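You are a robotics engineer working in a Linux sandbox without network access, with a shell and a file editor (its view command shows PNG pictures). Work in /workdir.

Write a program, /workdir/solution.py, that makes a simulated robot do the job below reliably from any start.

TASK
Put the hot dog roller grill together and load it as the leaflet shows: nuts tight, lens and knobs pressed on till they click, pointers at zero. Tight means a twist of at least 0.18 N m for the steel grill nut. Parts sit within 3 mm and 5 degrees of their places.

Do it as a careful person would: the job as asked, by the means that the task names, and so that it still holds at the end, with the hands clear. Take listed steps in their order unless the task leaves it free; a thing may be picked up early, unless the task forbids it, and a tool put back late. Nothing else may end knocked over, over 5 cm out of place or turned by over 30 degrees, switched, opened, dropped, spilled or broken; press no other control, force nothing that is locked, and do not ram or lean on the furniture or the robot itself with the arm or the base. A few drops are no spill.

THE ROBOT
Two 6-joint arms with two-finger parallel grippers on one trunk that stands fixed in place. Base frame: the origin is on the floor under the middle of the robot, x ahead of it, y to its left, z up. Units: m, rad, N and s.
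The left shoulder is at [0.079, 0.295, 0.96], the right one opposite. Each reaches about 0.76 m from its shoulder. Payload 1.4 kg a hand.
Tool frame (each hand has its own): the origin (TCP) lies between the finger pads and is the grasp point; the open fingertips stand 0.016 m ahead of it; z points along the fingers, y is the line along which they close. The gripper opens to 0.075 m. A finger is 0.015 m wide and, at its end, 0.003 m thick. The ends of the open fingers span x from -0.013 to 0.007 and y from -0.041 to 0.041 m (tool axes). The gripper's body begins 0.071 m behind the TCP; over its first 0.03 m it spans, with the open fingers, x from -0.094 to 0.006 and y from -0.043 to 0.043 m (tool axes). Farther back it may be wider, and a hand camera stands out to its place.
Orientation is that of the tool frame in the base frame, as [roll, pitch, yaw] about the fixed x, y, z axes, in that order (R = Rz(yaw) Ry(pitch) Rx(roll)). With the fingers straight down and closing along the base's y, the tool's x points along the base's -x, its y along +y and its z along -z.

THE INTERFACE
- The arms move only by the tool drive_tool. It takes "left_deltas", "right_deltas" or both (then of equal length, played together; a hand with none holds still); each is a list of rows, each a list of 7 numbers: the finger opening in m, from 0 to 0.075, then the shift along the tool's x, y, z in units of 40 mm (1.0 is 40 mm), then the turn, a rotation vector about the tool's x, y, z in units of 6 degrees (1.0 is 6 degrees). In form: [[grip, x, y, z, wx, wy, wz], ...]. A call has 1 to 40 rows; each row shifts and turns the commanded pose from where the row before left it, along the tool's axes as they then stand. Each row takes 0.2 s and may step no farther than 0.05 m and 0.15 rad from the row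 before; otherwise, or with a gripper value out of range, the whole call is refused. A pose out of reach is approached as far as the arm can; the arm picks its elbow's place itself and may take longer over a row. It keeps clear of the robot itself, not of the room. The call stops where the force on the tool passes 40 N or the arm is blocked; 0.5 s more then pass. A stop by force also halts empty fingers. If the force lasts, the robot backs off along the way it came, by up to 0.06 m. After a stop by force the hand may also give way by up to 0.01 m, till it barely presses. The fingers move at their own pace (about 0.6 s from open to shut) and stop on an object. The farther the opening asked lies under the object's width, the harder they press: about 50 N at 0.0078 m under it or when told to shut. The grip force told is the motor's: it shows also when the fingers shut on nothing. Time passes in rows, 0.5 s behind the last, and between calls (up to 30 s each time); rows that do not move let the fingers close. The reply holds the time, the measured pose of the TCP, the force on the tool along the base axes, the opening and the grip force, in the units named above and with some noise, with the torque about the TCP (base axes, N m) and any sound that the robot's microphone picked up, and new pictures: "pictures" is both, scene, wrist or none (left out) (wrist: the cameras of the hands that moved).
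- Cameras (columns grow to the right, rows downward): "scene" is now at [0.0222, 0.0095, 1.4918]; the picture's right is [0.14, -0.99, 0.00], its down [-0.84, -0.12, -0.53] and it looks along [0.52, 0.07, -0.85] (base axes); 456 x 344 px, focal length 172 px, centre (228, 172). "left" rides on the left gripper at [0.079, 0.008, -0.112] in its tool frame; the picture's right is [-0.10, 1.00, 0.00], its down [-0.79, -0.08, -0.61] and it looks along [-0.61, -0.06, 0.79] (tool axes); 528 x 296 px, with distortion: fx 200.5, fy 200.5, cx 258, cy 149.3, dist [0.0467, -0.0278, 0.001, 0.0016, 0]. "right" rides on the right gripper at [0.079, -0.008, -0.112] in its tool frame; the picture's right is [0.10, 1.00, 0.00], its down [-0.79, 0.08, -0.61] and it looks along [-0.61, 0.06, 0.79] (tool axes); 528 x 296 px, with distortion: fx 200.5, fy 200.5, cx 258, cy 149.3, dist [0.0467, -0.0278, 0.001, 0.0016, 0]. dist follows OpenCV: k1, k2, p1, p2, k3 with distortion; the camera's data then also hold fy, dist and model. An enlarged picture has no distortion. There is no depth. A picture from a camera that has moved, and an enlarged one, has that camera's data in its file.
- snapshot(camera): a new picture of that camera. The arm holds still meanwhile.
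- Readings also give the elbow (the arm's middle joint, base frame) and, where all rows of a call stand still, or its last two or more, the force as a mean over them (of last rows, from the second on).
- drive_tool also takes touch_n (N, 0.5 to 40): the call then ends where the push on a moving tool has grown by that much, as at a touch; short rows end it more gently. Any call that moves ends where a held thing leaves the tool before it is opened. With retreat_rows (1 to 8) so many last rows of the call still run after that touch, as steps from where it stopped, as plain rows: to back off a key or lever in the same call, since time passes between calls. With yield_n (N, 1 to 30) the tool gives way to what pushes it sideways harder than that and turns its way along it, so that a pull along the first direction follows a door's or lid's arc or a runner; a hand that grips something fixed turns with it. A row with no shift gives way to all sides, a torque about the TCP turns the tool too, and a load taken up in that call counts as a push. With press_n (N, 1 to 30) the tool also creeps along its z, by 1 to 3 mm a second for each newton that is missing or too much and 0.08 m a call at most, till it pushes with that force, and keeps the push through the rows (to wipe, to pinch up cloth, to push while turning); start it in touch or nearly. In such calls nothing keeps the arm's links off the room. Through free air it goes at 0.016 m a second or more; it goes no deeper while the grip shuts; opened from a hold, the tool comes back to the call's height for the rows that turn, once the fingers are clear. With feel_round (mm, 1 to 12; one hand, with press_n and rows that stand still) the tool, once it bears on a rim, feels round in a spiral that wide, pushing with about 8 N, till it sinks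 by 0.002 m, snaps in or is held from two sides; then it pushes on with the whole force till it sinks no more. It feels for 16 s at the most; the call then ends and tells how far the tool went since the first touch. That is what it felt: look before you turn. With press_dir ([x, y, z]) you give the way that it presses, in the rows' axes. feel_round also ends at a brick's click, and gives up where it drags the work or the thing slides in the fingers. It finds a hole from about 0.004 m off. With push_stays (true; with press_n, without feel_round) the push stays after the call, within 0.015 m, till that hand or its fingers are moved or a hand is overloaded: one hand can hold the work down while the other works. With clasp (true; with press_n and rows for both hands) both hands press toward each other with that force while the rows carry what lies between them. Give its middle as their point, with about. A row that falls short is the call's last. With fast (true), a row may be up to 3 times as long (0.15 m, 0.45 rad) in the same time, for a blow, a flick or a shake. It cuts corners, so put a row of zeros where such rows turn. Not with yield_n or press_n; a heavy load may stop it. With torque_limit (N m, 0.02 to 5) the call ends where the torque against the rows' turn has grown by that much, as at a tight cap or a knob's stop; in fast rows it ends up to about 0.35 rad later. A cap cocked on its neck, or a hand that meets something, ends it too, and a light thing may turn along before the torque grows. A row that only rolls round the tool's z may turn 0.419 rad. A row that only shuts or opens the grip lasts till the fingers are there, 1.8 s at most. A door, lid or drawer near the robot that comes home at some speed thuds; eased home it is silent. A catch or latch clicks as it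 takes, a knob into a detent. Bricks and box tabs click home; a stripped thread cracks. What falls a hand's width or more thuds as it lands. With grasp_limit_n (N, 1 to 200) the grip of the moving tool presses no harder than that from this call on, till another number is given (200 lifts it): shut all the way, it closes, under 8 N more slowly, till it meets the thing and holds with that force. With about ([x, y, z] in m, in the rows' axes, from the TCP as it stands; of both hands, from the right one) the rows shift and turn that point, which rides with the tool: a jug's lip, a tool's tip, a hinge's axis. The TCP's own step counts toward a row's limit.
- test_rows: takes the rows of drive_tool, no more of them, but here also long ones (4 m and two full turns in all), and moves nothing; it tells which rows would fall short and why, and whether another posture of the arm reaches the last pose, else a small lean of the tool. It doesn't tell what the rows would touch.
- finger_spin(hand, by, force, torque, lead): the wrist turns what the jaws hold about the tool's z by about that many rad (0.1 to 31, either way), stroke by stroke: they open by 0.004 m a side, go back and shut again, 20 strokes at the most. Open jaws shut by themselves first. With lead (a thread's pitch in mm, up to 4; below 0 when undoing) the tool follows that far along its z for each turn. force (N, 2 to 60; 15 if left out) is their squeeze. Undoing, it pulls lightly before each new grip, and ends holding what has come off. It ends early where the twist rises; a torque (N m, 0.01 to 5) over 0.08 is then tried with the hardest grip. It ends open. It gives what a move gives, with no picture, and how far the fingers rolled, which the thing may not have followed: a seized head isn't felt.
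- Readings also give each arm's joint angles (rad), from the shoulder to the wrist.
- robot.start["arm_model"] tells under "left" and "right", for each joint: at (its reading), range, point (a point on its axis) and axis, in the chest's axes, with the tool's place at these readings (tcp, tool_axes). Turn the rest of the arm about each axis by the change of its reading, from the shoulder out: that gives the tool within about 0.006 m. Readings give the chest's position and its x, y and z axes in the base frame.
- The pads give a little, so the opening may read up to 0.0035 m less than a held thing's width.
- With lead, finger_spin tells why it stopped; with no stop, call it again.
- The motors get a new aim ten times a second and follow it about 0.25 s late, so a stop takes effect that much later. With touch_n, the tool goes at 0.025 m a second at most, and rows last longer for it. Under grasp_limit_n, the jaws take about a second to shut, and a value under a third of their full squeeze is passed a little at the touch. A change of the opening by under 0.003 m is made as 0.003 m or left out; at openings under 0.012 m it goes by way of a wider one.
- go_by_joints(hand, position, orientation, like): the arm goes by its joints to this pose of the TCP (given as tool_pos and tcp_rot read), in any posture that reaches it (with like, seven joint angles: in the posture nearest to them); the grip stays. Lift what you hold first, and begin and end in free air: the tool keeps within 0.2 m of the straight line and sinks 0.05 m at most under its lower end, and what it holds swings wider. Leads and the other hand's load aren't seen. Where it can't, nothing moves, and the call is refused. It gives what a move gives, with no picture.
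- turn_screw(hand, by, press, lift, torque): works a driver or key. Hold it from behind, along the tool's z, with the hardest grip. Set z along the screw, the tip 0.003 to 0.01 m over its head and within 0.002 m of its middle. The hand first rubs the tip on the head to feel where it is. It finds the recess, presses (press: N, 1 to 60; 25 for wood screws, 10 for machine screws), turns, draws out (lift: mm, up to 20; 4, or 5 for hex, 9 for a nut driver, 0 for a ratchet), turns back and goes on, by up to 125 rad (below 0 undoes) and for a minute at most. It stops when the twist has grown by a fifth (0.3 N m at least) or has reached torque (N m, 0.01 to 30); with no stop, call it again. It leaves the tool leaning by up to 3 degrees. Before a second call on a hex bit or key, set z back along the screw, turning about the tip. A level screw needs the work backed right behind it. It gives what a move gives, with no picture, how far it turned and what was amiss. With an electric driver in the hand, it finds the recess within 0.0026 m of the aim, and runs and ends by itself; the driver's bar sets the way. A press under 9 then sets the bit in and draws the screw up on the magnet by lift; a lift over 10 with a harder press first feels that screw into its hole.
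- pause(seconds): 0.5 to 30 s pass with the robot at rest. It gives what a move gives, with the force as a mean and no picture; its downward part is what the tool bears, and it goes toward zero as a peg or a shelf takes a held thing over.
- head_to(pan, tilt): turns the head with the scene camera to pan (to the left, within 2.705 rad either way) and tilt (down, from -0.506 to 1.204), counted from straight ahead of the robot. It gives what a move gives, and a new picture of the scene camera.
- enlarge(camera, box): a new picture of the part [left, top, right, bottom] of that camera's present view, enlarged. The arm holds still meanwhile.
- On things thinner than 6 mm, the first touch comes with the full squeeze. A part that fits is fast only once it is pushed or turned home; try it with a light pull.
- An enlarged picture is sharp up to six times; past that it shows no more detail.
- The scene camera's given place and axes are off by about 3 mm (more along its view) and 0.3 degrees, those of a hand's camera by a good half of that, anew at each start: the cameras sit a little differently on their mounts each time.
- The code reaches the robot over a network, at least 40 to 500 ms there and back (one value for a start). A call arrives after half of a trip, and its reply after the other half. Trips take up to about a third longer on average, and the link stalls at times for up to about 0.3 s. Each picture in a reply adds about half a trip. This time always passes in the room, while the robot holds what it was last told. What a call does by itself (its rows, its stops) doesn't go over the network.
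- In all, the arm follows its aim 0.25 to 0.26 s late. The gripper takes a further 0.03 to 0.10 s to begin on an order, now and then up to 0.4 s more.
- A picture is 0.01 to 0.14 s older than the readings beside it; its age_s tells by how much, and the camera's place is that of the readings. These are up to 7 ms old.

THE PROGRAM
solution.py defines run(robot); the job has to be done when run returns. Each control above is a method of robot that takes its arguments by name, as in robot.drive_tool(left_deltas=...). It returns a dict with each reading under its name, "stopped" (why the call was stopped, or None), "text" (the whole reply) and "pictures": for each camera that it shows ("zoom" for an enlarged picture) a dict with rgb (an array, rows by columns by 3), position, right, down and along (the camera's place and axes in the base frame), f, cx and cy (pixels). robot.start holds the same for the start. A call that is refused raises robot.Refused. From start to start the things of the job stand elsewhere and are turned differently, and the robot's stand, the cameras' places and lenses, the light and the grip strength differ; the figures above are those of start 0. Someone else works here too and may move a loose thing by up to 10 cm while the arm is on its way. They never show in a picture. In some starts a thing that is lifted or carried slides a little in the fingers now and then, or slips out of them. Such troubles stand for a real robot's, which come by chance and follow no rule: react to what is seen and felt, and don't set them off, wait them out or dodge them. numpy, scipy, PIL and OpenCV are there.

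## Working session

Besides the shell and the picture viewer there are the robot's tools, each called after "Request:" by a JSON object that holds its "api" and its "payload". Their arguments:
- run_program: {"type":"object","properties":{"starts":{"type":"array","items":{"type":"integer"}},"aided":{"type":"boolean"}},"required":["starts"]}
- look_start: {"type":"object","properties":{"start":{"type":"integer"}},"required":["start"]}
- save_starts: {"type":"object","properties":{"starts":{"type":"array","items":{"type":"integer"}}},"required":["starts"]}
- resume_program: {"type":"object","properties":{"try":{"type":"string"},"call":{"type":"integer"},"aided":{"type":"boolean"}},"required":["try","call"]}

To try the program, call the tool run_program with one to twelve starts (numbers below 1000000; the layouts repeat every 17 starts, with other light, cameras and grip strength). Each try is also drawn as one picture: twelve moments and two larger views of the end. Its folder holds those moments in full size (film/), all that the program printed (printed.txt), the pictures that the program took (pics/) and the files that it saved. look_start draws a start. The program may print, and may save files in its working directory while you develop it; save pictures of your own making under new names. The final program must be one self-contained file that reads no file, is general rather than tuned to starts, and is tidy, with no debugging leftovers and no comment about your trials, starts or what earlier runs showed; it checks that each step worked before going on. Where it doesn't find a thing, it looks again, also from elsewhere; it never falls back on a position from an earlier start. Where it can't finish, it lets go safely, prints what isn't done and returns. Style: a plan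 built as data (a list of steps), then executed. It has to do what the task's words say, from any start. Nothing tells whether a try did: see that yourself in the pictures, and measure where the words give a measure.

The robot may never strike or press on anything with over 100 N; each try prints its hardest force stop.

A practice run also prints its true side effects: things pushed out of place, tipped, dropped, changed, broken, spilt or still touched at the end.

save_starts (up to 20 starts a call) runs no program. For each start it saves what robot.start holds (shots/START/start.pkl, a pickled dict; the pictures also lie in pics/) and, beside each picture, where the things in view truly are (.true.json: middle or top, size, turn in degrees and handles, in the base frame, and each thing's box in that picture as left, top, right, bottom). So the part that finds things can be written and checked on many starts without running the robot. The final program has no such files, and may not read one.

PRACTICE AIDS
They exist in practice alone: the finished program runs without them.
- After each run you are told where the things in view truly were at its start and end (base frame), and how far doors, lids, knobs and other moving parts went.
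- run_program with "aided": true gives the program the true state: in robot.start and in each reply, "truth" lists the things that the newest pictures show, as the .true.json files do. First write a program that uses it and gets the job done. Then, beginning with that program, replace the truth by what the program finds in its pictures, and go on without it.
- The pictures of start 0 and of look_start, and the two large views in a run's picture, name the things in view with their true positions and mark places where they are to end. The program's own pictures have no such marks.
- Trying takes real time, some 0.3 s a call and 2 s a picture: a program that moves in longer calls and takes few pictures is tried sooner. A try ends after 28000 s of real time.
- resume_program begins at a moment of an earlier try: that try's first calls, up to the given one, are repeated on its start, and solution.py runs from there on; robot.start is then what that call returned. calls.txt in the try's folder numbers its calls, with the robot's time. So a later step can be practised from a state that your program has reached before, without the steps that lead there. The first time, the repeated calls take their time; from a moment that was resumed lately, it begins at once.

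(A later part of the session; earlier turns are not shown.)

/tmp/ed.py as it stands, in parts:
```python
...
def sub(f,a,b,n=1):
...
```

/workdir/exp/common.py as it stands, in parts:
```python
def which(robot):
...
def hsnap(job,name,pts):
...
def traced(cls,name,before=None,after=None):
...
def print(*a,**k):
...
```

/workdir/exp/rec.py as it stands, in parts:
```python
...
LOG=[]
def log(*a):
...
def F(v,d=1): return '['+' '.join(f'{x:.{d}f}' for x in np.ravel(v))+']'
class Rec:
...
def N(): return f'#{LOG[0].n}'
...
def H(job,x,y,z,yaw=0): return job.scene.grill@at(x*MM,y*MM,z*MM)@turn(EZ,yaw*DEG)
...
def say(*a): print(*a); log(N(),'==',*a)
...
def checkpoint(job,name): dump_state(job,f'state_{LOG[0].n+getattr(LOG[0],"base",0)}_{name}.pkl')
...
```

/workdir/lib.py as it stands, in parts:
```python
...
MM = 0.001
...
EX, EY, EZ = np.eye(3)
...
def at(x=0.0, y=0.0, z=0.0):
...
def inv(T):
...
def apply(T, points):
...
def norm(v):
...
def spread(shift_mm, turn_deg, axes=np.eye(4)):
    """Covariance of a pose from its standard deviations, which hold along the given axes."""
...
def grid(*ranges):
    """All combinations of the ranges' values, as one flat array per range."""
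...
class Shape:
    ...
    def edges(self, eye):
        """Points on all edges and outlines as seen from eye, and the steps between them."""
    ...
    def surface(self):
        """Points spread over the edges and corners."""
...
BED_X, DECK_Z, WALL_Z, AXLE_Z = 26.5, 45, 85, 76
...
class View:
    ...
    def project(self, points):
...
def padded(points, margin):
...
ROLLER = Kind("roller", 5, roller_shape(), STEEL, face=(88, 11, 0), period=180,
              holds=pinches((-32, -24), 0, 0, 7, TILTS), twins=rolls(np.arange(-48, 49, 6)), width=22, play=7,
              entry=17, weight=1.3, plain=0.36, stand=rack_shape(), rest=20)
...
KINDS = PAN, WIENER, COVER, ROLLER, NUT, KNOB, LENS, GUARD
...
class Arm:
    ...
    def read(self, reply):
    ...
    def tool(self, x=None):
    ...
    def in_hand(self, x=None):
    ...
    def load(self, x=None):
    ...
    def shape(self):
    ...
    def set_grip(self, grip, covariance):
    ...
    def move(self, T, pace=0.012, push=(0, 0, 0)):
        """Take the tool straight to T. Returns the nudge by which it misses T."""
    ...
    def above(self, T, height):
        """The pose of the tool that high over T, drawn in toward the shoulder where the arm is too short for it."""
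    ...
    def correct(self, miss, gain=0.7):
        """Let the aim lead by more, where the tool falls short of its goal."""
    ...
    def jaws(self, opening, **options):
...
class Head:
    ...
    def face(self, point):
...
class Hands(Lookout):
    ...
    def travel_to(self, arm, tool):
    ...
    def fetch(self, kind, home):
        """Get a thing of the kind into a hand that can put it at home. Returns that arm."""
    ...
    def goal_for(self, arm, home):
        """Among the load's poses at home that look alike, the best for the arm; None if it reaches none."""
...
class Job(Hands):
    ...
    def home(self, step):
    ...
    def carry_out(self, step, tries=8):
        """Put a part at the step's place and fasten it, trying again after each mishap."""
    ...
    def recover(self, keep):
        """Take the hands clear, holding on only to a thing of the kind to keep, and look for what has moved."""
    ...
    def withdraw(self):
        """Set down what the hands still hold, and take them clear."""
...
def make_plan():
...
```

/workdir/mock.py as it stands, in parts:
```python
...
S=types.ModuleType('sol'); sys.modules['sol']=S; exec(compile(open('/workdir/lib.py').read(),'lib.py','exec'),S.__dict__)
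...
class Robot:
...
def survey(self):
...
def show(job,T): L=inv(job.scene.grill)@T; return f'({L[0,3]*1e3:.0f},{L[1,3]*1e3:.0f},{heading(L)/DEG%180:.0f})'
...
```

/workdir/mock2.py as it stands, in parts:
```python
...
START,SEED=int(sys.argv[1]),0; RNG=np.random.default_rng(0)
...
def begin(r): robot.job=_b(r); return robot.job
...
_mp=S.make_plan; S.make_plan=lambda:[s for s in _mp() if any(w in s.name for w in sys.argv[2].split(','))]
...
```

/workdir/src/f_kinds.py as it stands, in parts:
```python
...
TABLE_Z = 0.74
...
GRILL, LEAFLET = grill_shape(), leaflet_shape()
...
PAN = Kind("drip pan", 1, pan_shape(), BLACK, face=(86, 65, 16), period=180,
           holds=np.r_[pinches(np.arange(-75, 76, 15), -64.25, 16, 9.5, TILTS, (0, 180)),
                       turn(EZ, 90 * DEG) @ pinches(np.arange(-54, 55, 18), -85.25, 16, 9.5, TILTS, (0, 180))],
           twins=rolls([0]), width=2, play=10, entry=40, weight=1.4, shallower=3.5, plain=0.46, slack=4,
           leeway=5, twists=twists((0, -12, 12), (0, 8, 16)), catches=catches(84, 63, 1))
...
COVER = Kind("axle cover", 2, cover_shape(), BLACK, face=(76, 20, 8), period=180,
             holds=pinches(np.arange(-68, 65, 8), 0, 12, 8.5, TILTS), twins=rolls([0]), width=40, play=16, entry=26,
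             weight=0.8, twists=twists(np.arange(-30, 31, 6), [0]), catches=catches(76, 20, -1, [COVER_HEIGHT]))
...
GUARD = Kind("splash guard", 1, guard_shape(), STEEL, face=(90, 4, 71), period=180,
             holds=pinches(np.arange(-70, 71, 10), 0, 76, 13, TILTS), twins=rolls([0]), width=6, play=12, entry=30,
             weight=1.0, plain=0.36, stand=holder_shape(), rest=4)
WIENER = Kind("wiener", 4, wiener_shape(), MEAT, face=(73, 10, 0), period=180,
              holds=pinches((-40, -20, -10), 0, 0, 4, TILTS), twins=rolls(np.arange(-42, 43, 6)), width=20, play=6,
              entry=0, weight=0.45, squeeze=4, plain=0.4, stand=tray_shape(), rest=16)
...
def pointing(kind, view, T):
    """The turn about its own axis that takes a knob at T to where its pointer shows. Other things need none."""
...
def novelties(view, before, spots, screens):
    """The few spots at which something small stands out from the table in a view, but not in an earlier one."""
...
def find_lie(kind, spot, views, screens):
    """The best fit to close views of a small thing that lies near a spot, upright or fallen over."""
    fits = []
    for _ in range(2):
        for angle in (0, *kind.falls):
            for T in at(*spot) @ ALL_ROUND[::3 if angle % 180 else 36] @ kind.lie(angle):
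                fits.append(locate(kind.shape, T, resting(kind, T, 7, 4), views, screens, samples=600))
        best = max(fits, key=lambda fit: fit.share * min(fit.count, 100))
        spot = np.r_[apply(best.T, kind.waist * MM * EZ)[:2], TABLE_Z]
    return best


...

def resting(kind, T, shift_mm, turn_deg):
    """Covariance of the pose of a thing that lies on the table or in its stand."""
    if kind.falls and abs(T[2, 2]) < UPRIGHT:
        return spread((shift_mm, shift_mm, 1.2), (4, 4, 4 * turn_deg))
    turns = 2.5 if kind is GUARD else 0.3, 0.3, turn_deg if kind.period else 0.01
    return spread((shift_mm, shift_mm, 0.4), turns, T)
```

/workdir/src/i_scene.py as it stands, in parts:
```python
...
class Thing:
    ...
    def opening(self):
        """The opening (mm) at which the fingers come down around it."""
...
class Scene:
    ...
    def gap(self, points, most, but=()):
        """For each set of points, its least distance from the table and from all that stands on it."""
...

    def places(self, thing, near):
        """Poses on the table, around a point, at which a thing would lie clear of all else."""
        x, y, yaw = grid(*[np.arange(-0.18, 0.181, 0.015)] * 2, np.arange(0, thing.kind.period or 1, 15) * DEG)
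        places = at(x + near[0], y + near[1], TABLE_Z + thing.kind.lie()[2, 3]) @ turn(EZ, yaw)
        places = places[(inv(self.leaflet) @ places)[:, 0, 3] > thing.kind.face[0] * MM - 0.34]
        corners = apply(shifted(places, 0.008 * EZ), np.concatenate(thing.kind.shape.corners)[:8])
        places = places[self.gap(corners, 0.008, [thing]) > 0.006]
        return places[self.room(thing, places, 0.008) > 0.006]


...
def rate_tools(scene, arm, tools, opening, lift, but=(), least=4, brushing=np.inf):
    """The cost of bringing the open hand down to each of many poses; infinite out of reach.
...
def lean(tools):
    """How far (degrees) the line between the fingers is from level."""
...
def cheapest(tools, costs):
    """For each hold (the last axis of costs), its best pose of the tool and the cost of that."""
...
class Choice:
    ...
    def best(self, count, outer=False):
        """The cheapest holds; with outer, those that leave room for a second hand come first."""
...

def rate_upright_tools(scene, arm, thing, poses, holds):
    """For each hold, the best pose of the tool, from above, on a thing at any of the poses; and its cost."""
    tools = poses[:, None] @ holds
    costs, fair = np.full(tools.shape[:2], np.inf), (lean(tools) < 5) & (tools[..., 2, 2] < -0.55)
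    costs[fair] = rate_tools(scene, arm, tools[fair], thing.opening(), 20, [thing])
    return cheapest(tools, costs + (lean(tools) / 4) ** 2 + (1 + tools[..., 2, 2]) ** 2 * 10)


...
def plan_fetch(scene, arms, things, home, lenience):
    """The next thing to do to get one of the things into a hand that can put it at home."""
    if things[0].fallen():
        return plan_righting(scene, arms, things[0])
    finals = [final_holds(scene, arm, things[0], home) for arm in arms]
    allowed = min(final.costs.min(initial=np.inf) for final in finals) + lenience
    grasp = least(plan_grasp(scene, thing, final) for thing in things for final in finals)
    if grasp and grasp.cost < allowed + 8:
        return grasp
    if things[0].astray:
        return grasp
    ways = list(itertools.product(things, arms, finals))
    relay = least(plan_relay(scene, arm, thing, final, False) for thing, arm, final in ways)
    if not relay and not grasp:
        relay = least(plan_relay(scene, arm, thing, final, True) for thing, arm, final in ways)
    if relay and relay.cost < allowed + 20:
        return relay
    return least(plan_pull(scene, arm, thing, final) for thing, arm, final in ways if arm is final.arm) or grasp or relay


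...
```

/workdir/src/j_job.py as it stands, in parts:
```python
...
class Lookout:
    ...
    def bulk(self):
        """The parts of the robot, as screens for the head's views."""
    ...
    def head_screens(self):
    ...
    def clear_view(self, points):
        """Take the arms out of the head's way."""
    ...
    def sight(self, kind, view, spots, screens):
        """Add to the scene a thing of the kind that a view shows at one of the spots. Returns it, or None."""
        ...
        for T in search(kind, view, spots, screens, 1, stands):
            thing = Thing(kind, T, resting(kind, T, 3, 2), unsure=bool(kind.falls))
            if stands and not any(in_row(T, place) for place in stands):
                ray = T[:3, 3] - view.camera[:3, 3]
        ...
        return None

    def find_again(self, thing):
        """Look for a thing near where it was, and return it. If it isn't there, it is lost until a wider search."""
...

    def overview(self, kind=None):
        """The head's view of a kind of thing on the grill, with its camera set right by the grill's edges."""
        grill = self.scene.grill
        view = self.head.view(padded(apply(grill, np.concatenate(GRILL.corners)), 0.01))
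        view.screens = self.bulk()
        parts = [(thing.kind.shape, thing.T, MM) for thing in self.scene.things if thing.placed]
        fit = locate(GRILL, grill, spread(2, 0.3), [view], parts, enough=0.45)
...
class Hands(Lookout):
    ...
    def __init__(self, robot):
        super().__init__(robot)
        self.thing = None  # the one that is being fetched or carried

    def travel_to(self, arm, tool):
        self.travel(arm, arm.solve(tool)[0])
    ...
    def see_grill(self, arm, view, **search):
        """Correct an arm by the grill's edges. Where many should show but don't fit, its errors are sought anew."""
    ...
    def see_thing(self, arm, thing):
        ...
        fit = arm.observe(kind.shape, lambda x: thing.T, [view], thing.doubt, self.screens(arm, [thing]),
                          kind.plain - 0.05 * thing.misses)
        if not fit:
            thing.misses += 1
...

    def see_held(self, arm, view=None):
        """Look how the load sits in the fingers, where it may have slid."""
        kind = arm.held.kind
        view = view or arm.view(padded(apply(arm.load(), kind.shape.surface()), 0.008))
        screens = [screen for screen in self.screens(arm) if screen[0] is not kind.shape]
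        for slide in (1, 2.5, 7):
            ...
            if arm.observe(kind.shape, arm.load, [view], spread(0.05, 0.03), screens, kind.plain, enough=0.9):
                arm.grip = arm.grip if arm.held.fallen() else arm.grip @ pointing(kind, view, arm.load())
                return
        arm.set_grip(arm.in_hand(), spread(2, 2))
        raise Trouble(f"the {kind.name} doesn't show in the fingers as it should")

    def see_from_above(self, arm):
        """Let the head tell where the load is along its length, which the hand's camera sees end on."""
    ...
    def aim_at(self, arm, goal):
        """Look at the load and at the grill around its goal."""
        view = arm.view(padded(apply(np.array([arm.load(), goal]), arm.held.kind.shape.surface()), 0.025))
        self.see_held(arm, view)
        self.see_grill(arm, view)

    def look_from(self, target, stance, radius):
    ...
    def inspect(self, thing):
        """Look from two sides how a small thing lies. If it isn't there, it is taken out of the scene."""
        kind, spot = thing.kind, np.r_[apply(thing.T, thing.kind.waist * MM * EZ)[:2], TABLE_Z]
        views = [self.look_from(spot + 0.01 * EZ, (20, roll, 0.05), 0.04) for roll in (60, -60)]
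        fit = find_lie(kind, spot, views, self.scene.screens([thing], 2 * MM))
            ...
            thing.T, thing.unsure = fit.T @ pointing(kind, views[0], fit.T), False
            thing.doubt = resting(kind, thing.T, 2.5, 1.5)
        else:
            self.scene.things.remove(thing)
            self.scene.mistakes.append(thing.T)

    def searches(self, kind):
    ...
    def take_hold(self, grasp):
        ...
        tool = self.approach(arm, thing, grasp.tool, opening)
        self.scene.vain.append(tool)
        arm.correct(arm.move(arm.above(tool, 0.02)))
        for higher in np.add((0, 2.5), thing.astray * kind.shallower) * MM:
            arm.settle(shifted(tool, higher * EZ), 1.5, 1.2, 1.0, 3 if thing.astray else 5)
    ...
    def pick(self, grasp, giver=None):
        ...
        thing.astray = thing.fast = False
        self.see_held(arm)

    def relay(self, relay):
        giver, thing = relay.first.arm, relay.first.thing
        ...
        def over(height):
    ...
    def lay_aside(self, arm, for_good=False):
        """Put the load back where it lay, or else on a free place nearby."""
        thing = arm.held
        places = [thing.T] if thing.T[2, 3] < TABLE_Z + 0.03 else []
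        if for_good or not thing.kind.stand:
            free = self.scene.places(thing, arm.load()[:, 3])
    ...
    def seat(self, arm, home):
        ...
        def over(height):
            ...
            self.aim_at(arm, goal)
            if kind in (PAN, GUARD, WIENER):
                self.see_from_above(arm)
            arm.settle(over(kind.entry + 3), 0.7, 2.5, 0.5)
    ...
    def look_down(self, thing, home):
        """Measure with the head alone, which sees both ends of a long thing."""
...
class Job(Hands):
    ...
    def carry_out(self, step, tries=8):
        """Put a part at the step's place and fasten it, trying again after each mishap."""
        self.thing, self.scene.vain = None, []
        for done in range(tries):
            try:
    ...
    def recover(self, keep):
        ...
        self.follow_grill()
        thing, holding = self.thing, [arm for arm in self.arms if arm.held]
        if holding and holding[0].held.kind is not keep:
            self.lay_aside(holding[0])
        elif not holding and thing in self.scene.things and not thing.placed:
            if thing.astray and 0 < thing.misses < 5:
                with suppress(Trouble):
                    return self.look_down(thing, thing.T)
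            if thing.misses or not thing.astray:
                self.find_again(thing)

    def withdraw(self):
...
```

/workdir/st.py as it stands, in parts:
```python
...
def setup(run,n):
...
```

View /workdir/v/a.png

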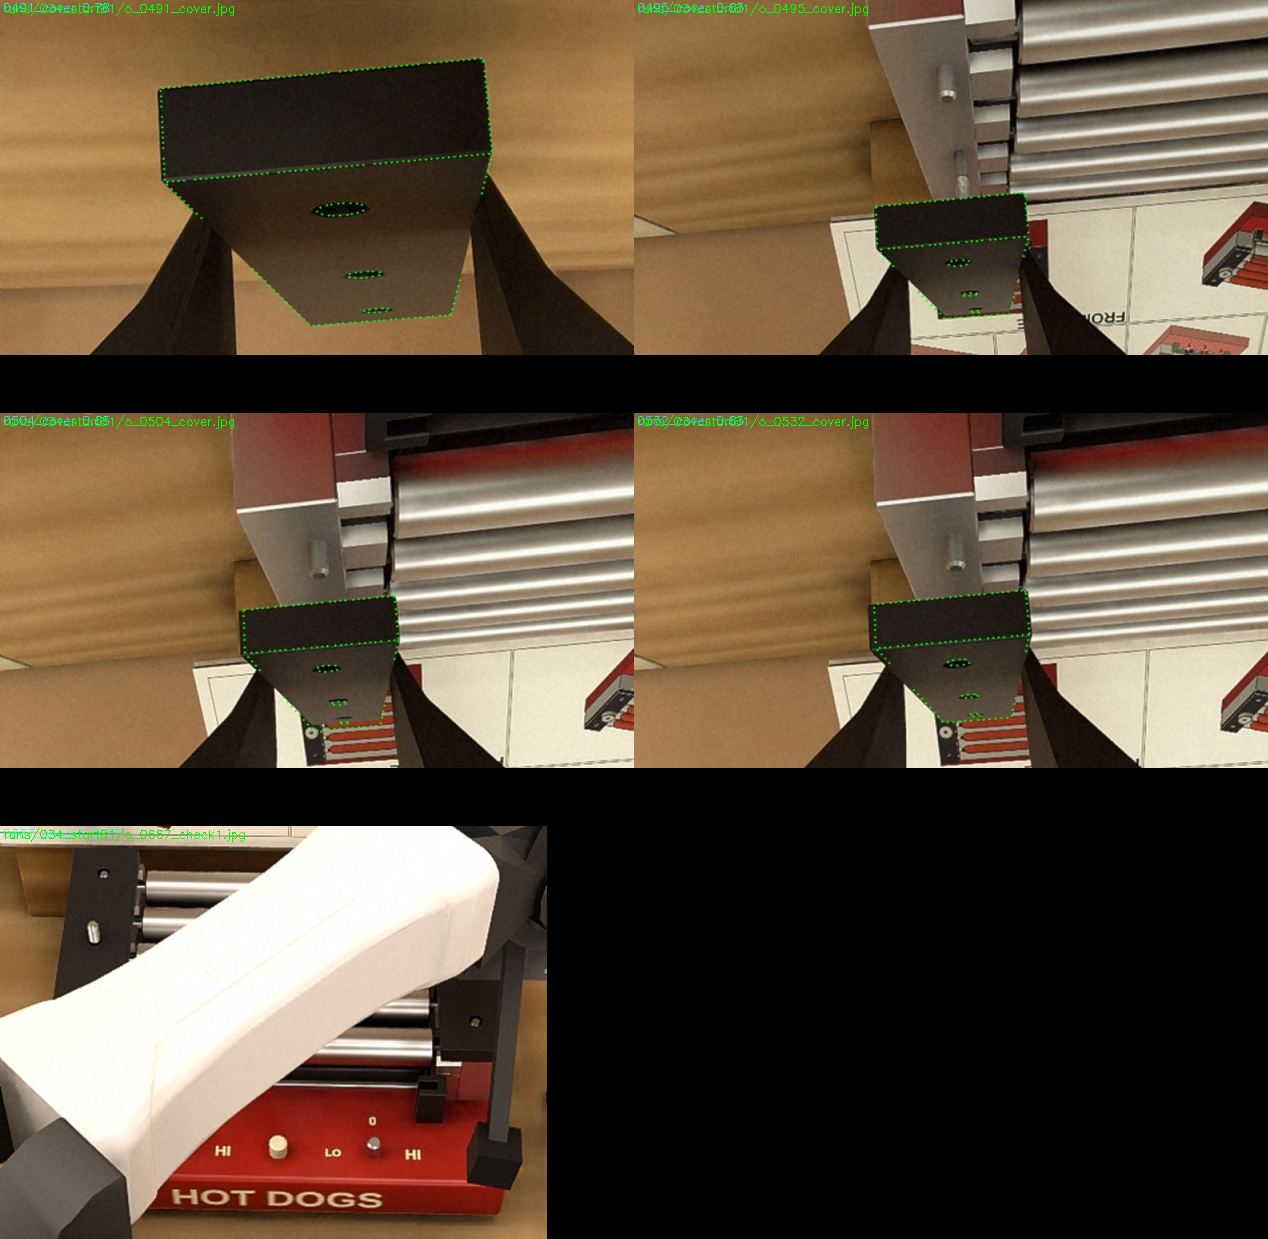

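```bash
cd /workdir && cp -r src src_ctx14 && grep -h '!!' runs/03[1-4]*/trace.txt | sed 's/^#[0-9]* !! //; s/^[a-z0-9 ]*: //; s/[0-9.]\+/N/g' | sort | uniq -c | sort -rn | cut -c1-150; cat src/b_shape.py | sed -n 60,128p; cat mock2.py | head -80
```

```text
     18 no hand gets hold of the roller
     12 [N, N, N, N, N, N, N, N]
     12 END t N cpu N
      9 the roller sits N mm and N degrees off
      8 the splash guard doesn't go into its place
      8 no hand gets hold of the wiener
      8 no hand gets hold of the axle cover
      7 no nut is to be seen
      5 stopped in row N (right hand): the held thing left the tool; the commanded pose is now the measured one
      3 the drip pan doesn't show in the fingers as it should
      3 the drip pan can't be brought to its place as it is held
      3 GAVE UP roller N it went wrong too often
      2 the wiener doesn't show in the fingers as it should
      1 the fingers missed the knob
      1 the drip pan isn't where it was
      1 the axle cover doesn't go into its place
      1 GAVE UP wiener N it went wrong too often
      1 GAVE UP splash guard it went wrong too often
      1 GAVE UP right nut it went wrong too often
      1 GAVE UP right axle cover it went wrong too often

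    def rod(self, a, b, radius):
        return self.outline(a, b, radius).drum(a, b, radius)

    def ball(self, centre, radius, side):
        """The outline of the half of a ball that lies toward side."""
        self.balls.append((np.array(centre, float) * MM, radius * MM, np.array(side, float)))
        return self

    def add(self, other, T):
        """Take in the solids of another shape at T."""
        for planes, corners in zip(other.solids, other.corners):
            normals = planes[:, :3] @ T[:3, :3].T
            self.solids.append(np.c_[normals, planes[:, 3] - normals @ T[:3, 3]])
            self.corners.append(apply(T, corners))
        return self

    def edges(self, eye):
        """Points on all edges and outlines as seen from eye, and the steps between them."""
        points, steps = [self.points], [self.steps]
        for a, b, radius, side in self.rods:
            axis = unit(b - a)
            out = eye - a - (eye - a) @ axis * axis
            k = radius / max(norm(out), radius)
            n = int(norm(b - a) / MM / self.PITCH) + 1
            for sign in (1, -1):
                rim = radius * (k * unit(out) + sign * np.sqrt(1 - k * k) * np.cross(axis, unit(out)))
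                points.append(a + rim + np.outer(np.arange(n) + 0.5, b - a) / n)
                steps.append(np.tile((b - a) / n * (rim @ side >= 0), (n, 1)))
        for centre, radius, side in self.balls:
            k = min(radius / norm(eye - centre), 1.0)
            u, v = across(eye - centre)
            t = np.linspace(0, 2 * np.pi, 96, endpoint=False)[:, None]
            r = radius * np.sqrt(1 - k * k)
            rim = radius * k * unit(eye - centre) + r * (np.cos(t) * u + np.sin(t) * v)
            points.append(centre + rim)
            steps.append((np.cos(t) * v - np.sin(t) * u) * r * 2 * np.pi / 96 * (rim @ side > 0)[:, None])
        return np.concatenate(points), np.concatenate(steps)

    def surface(self):
        """Points spread over the edges and corners."""
        return np.concatenate([self.edges(EZ)[0][::14], *[corners[::2] for corners in self.corners]])

    def hides(self, eye, points, margin):
        """Which points the solids, grown by margin, hide from the eye."""
        hidden = np.zeros(len(points), bool)
        rays = points - eye
        for planes in self.solids:
            room = margin - planes[:, :3] @ eye - planes[:, 3]
            rate = rays @ planes[:, :3].T
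            t = room / np.where(np.abs(rate) < 1e-12, 1e-12, rate)
            enter = np.where(rate < 0, t, 0).max(axis=1, initial=0)
            leave = np.where(rate >= 0, t, 1).min(axis=1, initial=1)
            hidden |= enter < leave
        return hidden

    def gap(self, points, most):
        """A lower bound for each point's distance from the solids, up to most; below 0 inside."""
        def near(points, corners):
            return np.all((points > corners.min(axis=0) - most) & (points < corners.max(axis=0) + most), axis=1)

        gaps = np.full(len(points), float(most))
        rows = np.flatnonzero(near(points, np.concatenate(self.corners)))
        for planes, corners in zip(self.solids, self.corners) if len(rows) else ():
            close = rows[near(points[rows], corners)]
            gaps[close] = np.minimum(gaps[close], (points[close] @ planes[:, :3].T + planes[:, 3]).max(axis=1))
        return gaps


"""dry run of solution.py with its tracing wrappers"""
import re,sys
src=open('/workdir/mock.py').read()
src=src.replace("open('/workdir/lib.py')","open('/workdir/solution.py')").split("Job.overview=lambda")[0]
src=src.replace("s.job=None; s.worst","s.job=None; s.worst")
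exec(src)
START,SEED=int(sys.argv[1]),0; RNG=np.random.default_rng(0)
def head_to(s,**k): return dict(s.start)
Robot.head_to=head_to
Job.survey=survey; Job.find_again=find_again; Arm.give=lambda s,q,w=None:np.zeros(6); Job.wring=lambda *a:True; _fm=Job.feel_middle; Job.feel_middle=lambda *a:_fm(*a) or True
S._locate=lambda shape,T,*a,**k:Fit(T,np.eye(6)*1e-8,0.8,100)
robot=Robot(START); _b=S.begin
def begin(r): robot.job=_b(r); return robot.job
S.begin=begin
_mp=S.make_plan; S.make_plan=lambda:[s for s in _mp() if any(w in s.name for w in sys.argv[2].split(','))]
S.run(robot); os.system('grep -c . trace.txt; grep "!!" trace.txt | head; ls | wc -l')
```

```bash
cd /workdir && cat > t1.py <<'E'
import sys; sys.path.insert(0,'/tmp')
from ed import sub
sub('i_scene.py','''    def places(self, thing, near):''','''    def perches(self):
        """Points on top of the grill and of what it carries, 3 mm apart."""
        x, y, z = grid(np.arange(-102, 103, 3), np.arange(-126, 127, 3), np.arange(120, DECK_Z, -3))
        balls = apply(self.grill, np.c_[x, y, z] * MM).reshape(-1, len(np.unique(z)), 3)
        landed = (self.gap(balls[:, :, None], 0.008) < 0.007).argmax(axis=1)
        return balls[np.arange(len(balls)), landed] - 0.005 * EZ

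    def places(self, thing, near):''')
sub('i_scene.py','''def rate_upright_tools(scene, arm, thing, poses, holds):
    """For each hold, the best pose of the tool, from above, on a thing at any of the poses; and its cost."""
    tools = poses[:, None] @ holds
    costs, fair = np.full(tools.shape[:2], np.inf), (lean(tools) < 5) & (tools[..., 2, 2] < -0.55)
    costs[fair] = rate_tools(scene, arm, tools[fair], thing.opening(), 20, [thing])
    return cheapest(tools, costs + (lean(tools) / 4) ** 2 + (1 + tools[..., 2, 2]) ** 2 * 10)
''','''def rate_upright_tools(scene, arm, thing, poses, holds):
    """For each hold, the best pose of the tool, from above, on a thing at any of the poses; and its cost."""
    tools, most_lean = poses[:, None] @ holds, 35 if on_grill(poses[0]) else 5
    costs, fair = np.full(tools.shape[:2], np.inf), (lean(tools) < most_lean) & (tools[..., 2, 2] < -0.55)
    costs[fair] = rate_tools(scene, arm, tools[fair], thing.opening(), 20, [thing])
    return cheapest(tools, costs + 1.5 * (lean(tools) / most_lean) ** 2 + (1 + tools[..., 2, 2]) ** 2 * 10)
''')
sub('i_scene.py','''    if grasp and grasp.cost < allowed + 8:
        return grasp
    if things[0].astray:
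        return grasp
''','''    if grasp and (grasp.cost < allowed + 8 or things[0].astray):
        return grasp
''')
sub('i_scene.py','''    if relay and relay.cost < allowed + 20:
        return relay
''','''    if things[0].astray or relay and relay.cost < allowed + 20:
        return relay
''')
sub('f_kinds.py','''def resting(kind, T, shift_mm, turn_deg):
    """Covariance of the pose of a thing that lies on the table or in its stand."""
''','''def on_grill(T):
    """Whether a thing at T lies too high for the table or its stand."""
    return T[2, 3] > TABLE_Z + 0.036


def resting(kind, T, shift_mm, turn_deg):
    """Covariance of the pose of a thing that lies on the table, in its stand, or anyhow on the grill."""
    if on_grill(T):
        return spread(shift_mm, 3.5 * turn_deg)
''')
sub('f_kinds.py','''    """The best fit to close views of a small thing that lies near a spot, upright or fallen over."""
    fits = []
    for _ in range(2):
        for angle in (0, *kind.falls):
''','''    """The best fit to close views of a small thing that lies near a spot, upright or fallen over."""
    fits = []
    for _ in range(2):
        for angle in (0, 30, 60, 90, 120, 150, 180) if on_grill(at(*spot)) else (0, *kind.falls):
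''')
sub('f_kinds.py','''        spot = np.r_[apply(best.T, kind.waist * MM * EZ)[:2], TABLE_Z]
    return best
''','''        spot = foot(kind, best.T)
    return best


def foot(kind, T):
    """The point under the middle of a small thing, as high as what it lies on."""
    lowest = apply(T, np.concatenate(kind.shape.corners))[:, 2].min()
    return np.r_[apply(T, kind.waist * MM * EZ)[:2], lowest if on_grill(T) else TABLE_Z]
''')
sub('j_job.py','''            thing = Thing(kind, T, resting(kind, T, 3, 2), unsure=bool(kind.falls))
''','''            thing = Thing(kind, T, resting(kind, T, 3, 2), astray=on_grill(T), unsure=bool(kind.falls))
''')
sub('j_job.py','''    def overview(self, kind=None):
        """The head's view of a kind of thing on the grill, with its camera set right by the grill's edges."""
        grill = self.scene.grill
        view = self.head.view(padded(apply(grill, np.concatenate(GRILL.corners)), 0.01))
        view.screens = self.bulk()
        parts''','''    def glance(self):
        """The head's view of the grill."""
        view = self.head.view(padded(apply(self.scene.grill, np.concatenate(GRILL.corners)), 0.01))
        view.screens = self.bulk()
        return view

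    def overview(self, kind=None):
        """The head's view of a kind of thing on the grill, with its camera set right by the grill's edges."""
        grill, view = self.scene.grill, self.glance()
        parts''')
sub('j_job.py','''        self.thing = None  # the one that is being fetched or carried
''','''        self.thing = None  # the one that is being fetched or carried
        self.before = None  # the head's view of the grill before that thing came near it
''')
sub('j_job.py','''                          kind.plain - 0.05 * thing.misses)
''','''                          kind.plain + 0.1 * (kind in (PAN, COVER)) - 0.05 * thing.misses)
''')
sub('j_job.py','''    def see_held(self, arm, view=None):
        """Look how the load sits in the fingers, where it may have slid."""
        kind = arm.held.kind
        view = view or arm.view(padded(apply(arm.load(), kind.shape.surface()), 0.008))
''','''    def see_held(self, arm):
        """Look how the load sits in the fingers, where it may have slid."""
        kind = arm.held.kind
        view = arm.view(padded(apply(arm.load(), kind.shape.surface()), 0.008))
''')
sub('j_job.py','''pointing(kind, view, arm.load())
                return
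        arm.set_grip(arm.in_hand(), spread(2, 2))
''','''pointing(kind, view, arm.load())
                arm.held.misses = 0
                return
        arm.set_grip(arm.in_hand(), spread(2, 2))
        arm.held.misses += 1
''')
sub('j_job.py','''        view = arm.view(padded(apply(np.array([arm.load(), goal]), arm.held.kind.shape.surface()), 0.025))
        self.see_held(arm, view)
        self.see_grill(arm, view)
''','''        self.see_held(arm)
        self.see_grill(arm, arm.view(padded(apply(np.array([arm.load(), goal]), arm.held.kind.shape.surface()), 0.025)))
''')
sub('j_job.py','''        """Look from two sides how a small thing lies. If it isn't there, it is taken out of the scene."""
        kind, spot = thing.kind, np.r_[apply(thing.T, thing.kind.waist * MM * EZ)[:2], TABLE_Z]
''','''        """Look from two sides how a small thing lies. False if it isn't there; it is then taken out of the scene."""
        kind, spot = thing.kind, foot(thing.kind, thing.T)
''')
sub('j_job.py','''            thing.doubt = resting(kind, thing.T, 2.5, 1.5)
        else:
            self.scene.things.remove(thing)
            self.scene.mistakes.append(thing.T)
''','''            thing.doubt, thing.astray = resting(kind, thing.T, 2.5, 1.5), on_grill(thing.T)
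            return True
        self.scene.things.remove(thing)
        self.scene.mistakes.append(thing.T)
        return False

    def find_on_grill(self, lost):
        """Look for a lost thing where the grill has changed since it was taken up, and where it was last."""
        scene, kind = self.scene, lost.kind
        self.clear_view(apply(scene.grill, np.concatenate(GRILL.corners)))
        view, perches = self.glance(), scene.perches()
        spots = novelties(view, self.before, perches, self.before.screens)[:3]
        spots += list(perches[norm((perches - lost.T[:3, 3])[:, :2]) < 2.5 * MM][:1])
        for spot in spots:
            if kind.falls:
                scene.things.append(Thing(kind, at(*spot), spread(7, 4), unsure=True))
                if self.inspect(scene.things[-1]):
                    return
            elif self.sight(kind, view, perches[norm(perches - spot) < kind.face[0] * MM], self.head_screens()):
                return
''')
sub('j_job.py','''        self.scene.vain.append(tool)
        arm.correct(arm.move(arm.above(tool, 0.02)))
''','''        self.before = self.before or self.glance()
        self.scene.vain.append(tool)
        arm.correct(arm.move(arm.above(tool, 0.02)))
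''')
sub('j_job.py','''        self.thing, self.scene.vain = None, []
''','''        self.thing, self.before, self.scene.vain = None, None, []
''')
sub('j_job.py','''        thing, holding = self.thing, [arm for arm in self.arms if arm.held]
        if holding and holding[0].held.kind is not keep:
            self.lay_aside(holding[0])
        elif not holding and thing in self.scene.things and not thing.placed:
            if thing.astray and 0 < thing.misses < 5:
                with suppress(Trouble):
                    return self.look_down(thing, thing.T)
            if thing.misses or not thing.astray:
                self.find_again(thing)
''','''        for arm in [arm for arm in self.arms if arm.held and (arm.held.kind is not keep or arm.held.misses)][:1]:
            self.lay_aside(arm)
        thing, holding = self.thing, any(arm.held for arm in self.arms)
        if thing in self.scene.things and not (holding or thing.placed) and (thing.misses or not thing.astray):
            self.track_down(thing)

    def track_down(self, thing):
        """Look for a thing that isn't where it seemed to be: close to that, on the table around, and on the grill."""
        if thing.astray and thing.misses < 5 and not thing.kind.falls:
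            with suppress(Trouble):
                return self.look_down(thing, thing.T)
        found = self.find_again(thing)
        if self.before and (not found or found.unsure and not self.inspect(found)):
            self.find_on_grill(thing)
''')
sub('j_job.py','''            if kind in (PAN, GUARD, WIENER):
''','''            if kind in (PAN, GUARD, WIENER) or kind.period and thing.blocks:
''')
sub('j_job.py','''        places = [thing.T] if thing.T[2, 3] < TABLE_Z + 0.03 else []
''','''        places = [] if on_grill(thing.T) else [thing.T]
''')
E
python3 t1.py; sh mklib.sh; python3 - <<'E'
import sys; sys.path.insert(0,'/workdir')
from st import *
import time
sc,arms=setup('034_start81',815)
t=time.time(); P=sc.perches(); print(time.time()-t,P.shape)
L=apply(inv(sc.grill),P)*1e3
im=L[:,2].reshape(69,85)
import cv2
cv2.imwrite('v/a.png',cv2.resize(cv2.applyColorMap(((im-40)*3).clip(0,255).astype(np.uint8)[::-1,::-1],cv2.COLORMAP_JET),None,fx=6,fy=6,interpolation=cv2.INTER_NEAREST))
print(np.unique(im.round(),return_counts=True))
E
```

```text
0.25100159645080566 (5865, 3)
(array([ 46.,  55.,  58.,  73.,  76.,  79.,  82.,  85.,  88.,  97., 100., 112., 115.]), array([1152,   51,   86,   49,  132,  332,  550, 1174,  855, 1305,    2,   38,  139]))
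```

View /workdir/v/a.png

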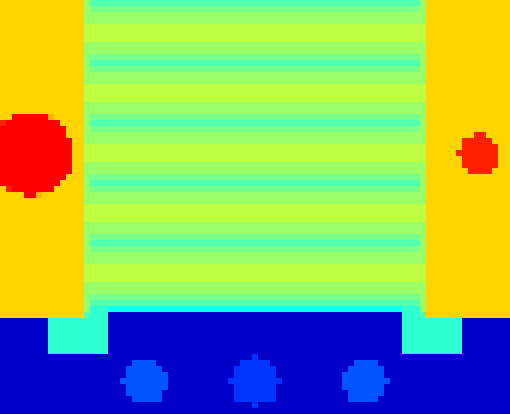

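```bash
cd /workdir && cat > exp/e18.py <<'E'
traced(Job,'find_on_grill',lambda j,t:f'{t.kind.name} '+show(j,t.T))
_nov=novelties
def novelties(view,before,spots,screens):
    r=_nov(view,before,spots,screens); im=view.rgb[:,:,::-1].copy()
    for i,s in enumerate(r): cv2.circle(im,tuple(view.project(s+0.012*EZ).astype(int).tolist()),14-2*i,(0,255,0),1)
    cv2.imwrite(f'n_{LOG[0].n:04d}.jpg',np.hstack([before.rgb[:,:,::-1],im])); log(N(),'  novelties',[F(s*1e3,0) for s in r]); return r
def drop_test(job,robot,step,x,y,yaw):
    sc=job.scene; kind=step.kind; job.thing=job.before=None; sc.vain=[]; checkpoint(job,kind.name.replace(' ','_')); log(N(),'== DROP TEST',kind.name,f't {LOG[0].t:.0f}')
    for k in range(4):
        try: arm=job.fetch(kind,job.home(step)); break
        except Trouble as e: say('trouble',e); job.recover(None)
    thing=arm.held
    for turned in (yaw,-yaw,0):
        goal=job.goal_for(arm,H(job,x,y,132,step.place[3]+turned))
        if goal is not None: break
    else: say('no place'); job.lay_aside(arm); return
    job.travel_to(arm,goal@inv(arm.in_hand())); say('drop',kind.name,show(job,arm.load()))
    arm.held=None; thing.T=arm.tool()@arm.in_hand(); arm.jaws(kind.width*MM+0.02)
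    others=[t for t in sc.things if t.kind is kind and t is not thing and not t.placed]
    for t in others: t.placed=True
    job.recover(None); checkpoint(job,'dropped')
    for k in range(5):
        try:
            arm=job.fetch(kind,job.home(step)); say('GOT IT',kind.name,k,f't {LOG[0].t:.0f}'); t=arm.held
            if kind is ROLLER: job.carry_out(step)
            else: job.lay_aside(arm,True); t.placed=True
            break
        except (Trouble,robot.Refused) as e:
            say('trouble',kind.name,e)
            if 'to be seen' in str(e): break
            with suppress(Trouble,robot.Refused): job.recover(None)
    for t in others: t.placed=False
def run(robot):
    robot=Rec(robot); job=begin(robot); job.survey(); sc=job.scene
    say([sum(t.kind is k for t in sc.things) for k in KINDS]); plan={s.name:s for s in make_plan()}
    s=which(robot) or 0; say('start',s)
    tests={10:[('left nut',-55,-45,0),('lens',10,20,0),('wiener 1',20,0,35)],
           11:[('left knob',-65,25,0),('left nut',0,-30,0),('left axle cover',20,40,25)],
           14:[('lens',-62,-25,0),('left knob',25,30,0),('wiener 1',-50,20,15)],
           13:[('left nut',-70,30,0),('right knob',-20,-40,0),('lens',40,0,0)]}.get(s,[('lens',10,20,0),('wiener 1',20,0,35)])
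    try:
        for i in range(1,6):
            if i==5 and s in (10,13): drop_test(job,robot,plan['roller 5'],0,20,20)
            else: job.carry_out(plan[f'roller {i}'])
        for name,x,y,yaw in tests:
            try: drop_test(job,robot,plan[name],x,y,yaw)
            except (Trouble,robot.Refused) as e: say('TROUBLE',name,e); job.thing and job.recover(None)
    finally:
        job.withdraw(); checkpoint(job,'end'); hsnap(job,'end',padded(H(job,0,0,60)[:3,3],0.16)); print(f'END t {LOG[0].t:.0f} cpu {time.process_time():.0f}')
E
cat mk.sh; sed -n 1,70p mock.py; sh mk.sh e13; python3 mock2.py 0 "roller 1,left nut,lens,left knob,wiener 1,drip"
```

```text
sh mklib.sh; cat lib.py exp/rec.py exp/common.py exp/$1.py > solution.py; python3 -c "import ast;ast.parse(open('solution.py').read())"
"""kinematic stand-in: python3 mock.py START[:seed] ...  (runs the plan with perfect tracking and perfect sight)"""
import sys,os,pickle,json,glob,time,numpy as np,types
os.makedirs('/tmp/mock%d'%os.getpid(),exist_ok=True); os.chdir('/tmp/mock%d'%os.getpid())
S=types.ModuleType('sol'); sys.modules['sol']=S; exec(compile(open('/workdir/lib.py').read(),'lib.py','exec'),S.__dict__)
globals().update({k:v for k,v in S.__dict__.items() if not k.startswith('__')})
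class Robot:
    class Refused(Exception): pass
    def __init__(s,n):
        s.start=pickle.load(open(f'/workdir/shots/{n}/start.pkl','rb')); s.state={k:v for k,v in s.start.items() if k!='pictures'}; s.state.update(stopped=None,text='',pictures={}); s.job=None; s.worst=(1,'')
        s.T={h:pose(Rotation.from_euler('xyz',s.start[h+'_tcp_rot']).as_matrix(),s.start[h+'_tool_pos']) for h in SIDES}
    def drive_tool(s,**k):
        for h in SIDES:
            for r in k.get(h+'_deltas',[]):
                d=np.array(r[1:])*np.repeat((0.04,6*DEG),3); assert norm(d[:3])<=0.05 and norm(d[3:])<=0.15,d
                s.T[h]=s.T[h]@nudged(np.eye(4),d); s.state['t']+=0.2; t=s.job.thing
                s.state.update({h+'_tool_pos':s.T[h][:3,3].copy(),h+'_tcp_rot':Rotation.from_matrix(s.T[h][:3,:3]).as_euler('xyz'),h+'_gripper_width':r[0] or (t.kind.width*MM if t else 0),h+'_contact_force':np.zeros(3),h+'_moment':np.array([0,0,0.3]),h+'_gripper_force':50,'heard':'snap'*(r[0]==0 and not any(a.held for a in s.job.arms))})
        s.state['t']+=0.7; return dict(s.state)
    def pause(s,seconds): s.state['t']+=seconds; return dict(s.state)
    def enlarge(s,**k): s.state['t']+=0.3; return dict(stopped=None,text='',pictures={'zoom':dict(s.start['pictures'][k['camera']],dist=None)})
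def scene_of(n,seed):
    tr=json.load(open(f'/workdir/shots/{n}/pics/000_scene.true.json'))['things']
    g=[t for t in tr if t['name']=='roller grill'][0]; G=at(*g['centre'][:2],0.74)@turn(EZ,(g['yaw']+90)*DEG)
    sc=Scene(G,G@(at(.136,-.006)@turn(EZ,-5.8*DEG) if n==15 else at(.114,-.002))); K={'pan':PAN,'roller':ROLLER,'cover':COVER,'guard':GUARD,'wiener':WIENER,'nut':NUT,'knob':KNOB}
    for t in tr:
        k=K.get(t['name'].split()[-1])
        if k:
            T=at(*t['centre'][:2],0.74+k.rest*MM)@turn(EZ,(t['yaw']+90*(k in(COVER,KNOB)))*DEG); sc.things.append(Thing(k,T,spread(1,1)))
            if k.stand: sc.fixtures.append((k.stand,T))
    for k,x,y in ((LENS,-.17,0),(KNOB,-.19,-.06),(NUT,-.16,-.12)): sc.things.append(Thing(k,G@at(x,y)@turn(EZ,n*1.3),spread(1,1)))
    if seed:
        for t in sc.things:
            if t.kind in (PAN,COVER):
                for _ in range(200):
                    T=nudged(t.T,np.r_[RNG.uniform(-.04,.04,2),0,0,0,RNG.uniform(-1.57,1.57)])
                    if sc.room(t,T[None],0.01)[0]>0.008: t.T=T; break
    return sc
def survey(self):
    for arm in self.arms: arm.swing([PARKED],0.035)
    self.scene=scene_of(START,SEED)
    for arm in self.arms: arm.x[12]=float(os.environ.get('DX',0))*MM; arm.x[3]=float(os.environ.get('DQ',0))*DEG
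def observe(self,shape,place,views,*a,**k): return Fit(place(self.x),np.eye(6)*1e-8,0.8,100)
def find_again(self,t):
    for _ in range(20):
        T=nudged(t.T,np.r_[RNG.normal(size=2)*0.005,0,0,0,RNG.normal()*6*DEG])
        if self.scene.room(t,T[None],0.005)[0]>0: t.T=T; break
    return t
S.pointing=lambda *a:np.eye(4)
Job.overview=lambda *a:None; Job.feel_middle=lambda *a:True; Job.wring=lambda *a:True; Job.survey=survey; Arm.observe=observe; Job.find_again=find_again; Arm.give=lambda s,q,w=None:np.zeros(6); S.locate=lambda shape,T,*a,**k:Fit(T,np.eye(6)*1e-8,0.8,100)
LINE=[]
def tr(name,f):
    g=getattr(Job,name)
    def h(self,p,*a): LINE.append(f(self,p)); return g(self,p,*a)
    setattr(Job,name,h)
def show(job,T): L=inv(job.scene.grill)@T; return f'({L[0,3]*1e3:.0f},{L[1,3]*1e3:.0f},{heading(L)/DEG%180:.0f})'
tr('pick',lambda j,g:f'{g.arm.side[0]}{g.cost:.0f}'+'D'*int(j.scene.daring/1.5)); tr('pull',lambda j,p:f'PULL{"D"*int(j.scene.daring/1.5)}{"top" if p.push else ""}{show(j,p.thing.T)*VERB}{show(j,p.end)*VERB}'); tr('relay',lambda j,r:f'RELAY{"air"*r.in_air}{show(j,r.tool@inv(r.first.hold))*VERB}')
VERB=int(os.environ.get('VERB',0)); ONLY=os.environ.get('ONLY','').split(',')
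if __name__=='__main__':
    for a in sys.argv[1:]:
        START,SEED=(list(map(int,a.split(':')))+[0])[:2]; RNG=np.random.default_rng(START*100+SEED); robot=Robot(START); robot.job=job=Job(robot); job.survey(); LINE.clear(); t0=time.process_time(); last=None
        S.print=lambda *a:LINE.append('!!'+a[0]); job.recover=lambda **k:None
        for step in make_plan():
            home=job.scene.grill@at(*np.multiply(step.place[:3],MM))@turn(EZ,step.place[3]*DEG)
            if step.kind is not last: LINE.append('|'+step.kind.name.split()[-1][:3]); last=step.kind
            try:
                if not any(w in step.name for w in ONLY): raise KeyError
                job.carry_out(step,1)
            except (Trouble,KeyError) as e:
                if isinstance(e,Trouble): LINE.append(f'**FAIL {e} {show(job,job.scene.loose(step.kind)[0].T)}**')
                t=job.scene.loose(step.kind)[0]; t.T,t.placed=home,True
                for arm in job.arms: arm.held=None
293
#2 !! [1, 4, 2, 5, 2, 2, 1, 1]
#230 !! END t 291 cpu 20
99
#2 [1, 4, 2, 5, 2, 2, 1, 1]
#230 END t 291 cpu 20
```

```bash
cd /workdir && cat chk.py | head -30; cat fallfit.py | head -20; ls runs/034_start81/pics | sed -n '200,235p' | tr '\n' ' '
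```

```text
"""helpers to look at saved check views"""
import sys,types,pickle,glob,numpy as np,cv2
S=types.ModuleType('sol'); sys.modules['sol']=S; exec(compile(open('/workdir/lib.py').read(),'lib.py','exec'),S.__dict__)
globals().update({k:v for k,v in S.__dict__.items() if not k.startswith('__')})
np.set_printoptions(precision=2,suppress=True,linewidth=200); U=np.array([1e3]*3+[57.3]*3); K={k.name:k for k in KINDS}
def mkshape(sd): s=Shape(); s.__dict__.update(sd); return s
def load(path):
    name,prior,cov,vs,grill,things,tool,width=pickle.load(open(path,'rb')); views=[]
    for d,scr in vs:
        v=View(dict(rgb=d['rgb'],f=d['f'],cx=d['centre'][0]+.5,cy=d['centre'][1]+.5),d['camera'])
        for sd,T,m in scr: s=Shape(); s.__dict__.update(sd); v.screens.append((s,T,m))
        views.append(v)
    first=[(hand_shape(width),tool,2*MM)] if width is not None else [] if len(vs)==1 else [(mkshape(tool[0][0]),*tool[0][1:])]
    screens=first+[(GRILL,grill,.5*MM)]+[(K[n].shape,T,.5*MM) for n,T in things]
    return types.SimpleNamespace(kind=K[name],prior=prior,cov=cov,views=views,grill=grill,screens=screens,tool=tool,width=width,things=things)
def draw(v,items,box=None,s=2.,gamma=.6,spacing=6):
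    im=(255*(v.rgb[:,:,::-1]/255.)**gamma).astype(np.uint8); im=cv2.resize(im,None,fx=s,fy=s,interpolation=cv2.INTER_CUBIC)
    for (shape,T,scr),col in zip(items,[(0,255,0),(255,255,0),(255,0,255)]):
        P=v.visible(shape,T,scr,spacing)[0]
        for u,w in (v.project(apply(T,P))+0.5)*s-0.5: cv2.circle(im,(int(round(u*4)),int(round(w*4))),3,col,-1,cv2.LINE_AA,2)
    if box is not None: im=im[int(max(box[1],0)*s):int(box[3]*s),int(max(box[0],0)*s):int(box[2]*s)]
    return im
def around(v,p,r): c=v.project(np.array(p)); return [c[0]-r,c[1]-r,c[0]+r,c[1]+r]
def sheet(ims,cols,path='/workdir/v/a.png'):
    h=max(i.shape[0] for i in ims); w=max(i.shape[1] for i in ims); rows=-(-len(ims)//cols); o=np.zeros((rows*h,cols*w,3),np.uint8)
    for n,i in enumerate(ims): o[n//cols*h:n//cols*h+i.shape[0],n%cols*w:n%cols*w+i.shape[1]]=i
    cv2.imwrite(path,o); print(o.shape)
import json,functools
@functools.lru_cache(None)
def logs(d):
import sys,time; sys.path.insert(0,'/workdir')
from chk import *
CASES=[(0,0,LENS),(0,1,NUT),(0,2,NUT),(3,0,KNOB),(3,1,KNOB),(7,0,NUT),(7,1,NUT),(10,0,LENS),(10,1,NUT),(10,2,NUT)]
def scene_of(st):
    sc=Scene(st['grill'],st['leaflet']); sc.fixtures+=[(K[n].stand,T) for n,T in st['fixtures']]; sc.things=[Thing(K[n],*r) for n,*r in st['things']]; return sc
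def case(s,i):
    d=f'/workdir/runs/026_start{s}'; D=pickle.load(open(d+'/falls.pkl','rb')); sc=scene_of(pickle.load(open(glob.glob(d+'/state_*pano.pkl')[0],'rb')))
    _,p,vs=D['out'][i]; views=[]
    for pic_,cam,tool,w in vs:
        v=View(pic_,cam); v.screens=[(hand_shape(w),tool,2*MM)]; views.append(v)
    return p,views,[(s,T,.5*MM) for s,T in sc.solids()],sc
def inspect(kind,views,p,scr):
    fits=[]
    for tipped in (0,*kind.falls):
        for yaw in range(0,360 if tipped%180 else 1,30):
            T=at(*p)@turn(EZ,yaw*DEG)@kind.lie(tipped); f=locate(kind.shape,T,resting(kind,T,6,4),views,scr,samples=600); fits.append((f.share,tipped,f))
    return sorted(fits,key=lambda f:-f[0])
if __name__=='__main__':
    ims=[]
    for s,i,kind in CASES:
112_zoom.png 1132_zoom.json 1132_zoom.png 1134_zoom.json 1134_zoom.png 1136_zoom.json 1136_zoom.png 1139_zoom.json 1139_zoom.png 1142_zoom.json 1142_zoom.png 1144_zoom.json 1144_zoom.png 1147_zoom.json 1147_zoom.png 1149_zoom.json 1149_zoom.png 1152_zoom.json 1152_zoom.png 1155_zoom.json 1155_zoom.png 1156_zoom.json 1156_zoom.png 1158_zoom.json 1158_zoom.png 1159_zoom.json 1159_zoom.png 1160_zoom.json 1160_zoom.png 1161_zoom.json 1161_zoom.png 1162_zoom.json 1162_zoom.png 1163_zoom.json 1163_zoom.png 1164_zoom.json 
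```

```bash
cd /workdir && python3 - <<'E'
s=open('mock2.py').read()
if 'LOST' not in s:
    s=s.replace("robot=Robot(START)","""if os.environ.get('LOST'):
    def lost(self,t):
        if not on_grill(t.T): return find_again(self,t)
        self.scene.things.remove(t)
    Job.find_again=lost
robot=Robot(START)""")
    s=s.replace("_mp=S.make_plan; S.make_plan=lambda:[s for s in _mp() if any(w in s.name for w in sys.argv[2].split(','))]","_mp=S.make_plan; S.make_plan=lambda:[s for s in _mp() if any(w in s.name for w in sys.argv[2].split(','))]\nos.system('pwd')")
    open('mock2.py','w').write(s)
E
sh mk.sh e18; LOST=1 python3 mock2.py 10 "" 2>&1 | tail -40
```

```text
/tmp/mock19648
#2 [1, 4, 2, 5, 2, 2, 1, 1]
#2 start 10
#124 drop roller [0.6 21.1 132.0] yaw -69.9
#138 GOT IT roller 0 t 183
#139 roller 5: the roller is loose in the fingers
#179 drop nut [-55.7 -46.0 132.0] yaw -30.1
#203 GOT IT nut 0 t 276
#222 no place
#233 trouble no hand gets hold of the wiener
#237 trouble no hand gets hold of the wiener
#241 trouble no hand gets hold of the wiener
#245 trouble no hand gets hold of the wiener
#249 END t 333 cpu 17
Traceback (most recent call last):
  File "/workdir/mock2.py", line 22, in <module>
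    S.run(robot); os.system('grep -c . trace.txt; grep "!!" trace.txt | head; ls | wc -l')
    ~~~~~^^^^^^^
  File "lib.py", line 2687, in run
  File "lib.py", line 2653, in drop_test
UnboundLocalError: cannot access local variable 'arm' where it is not associated with a value
```

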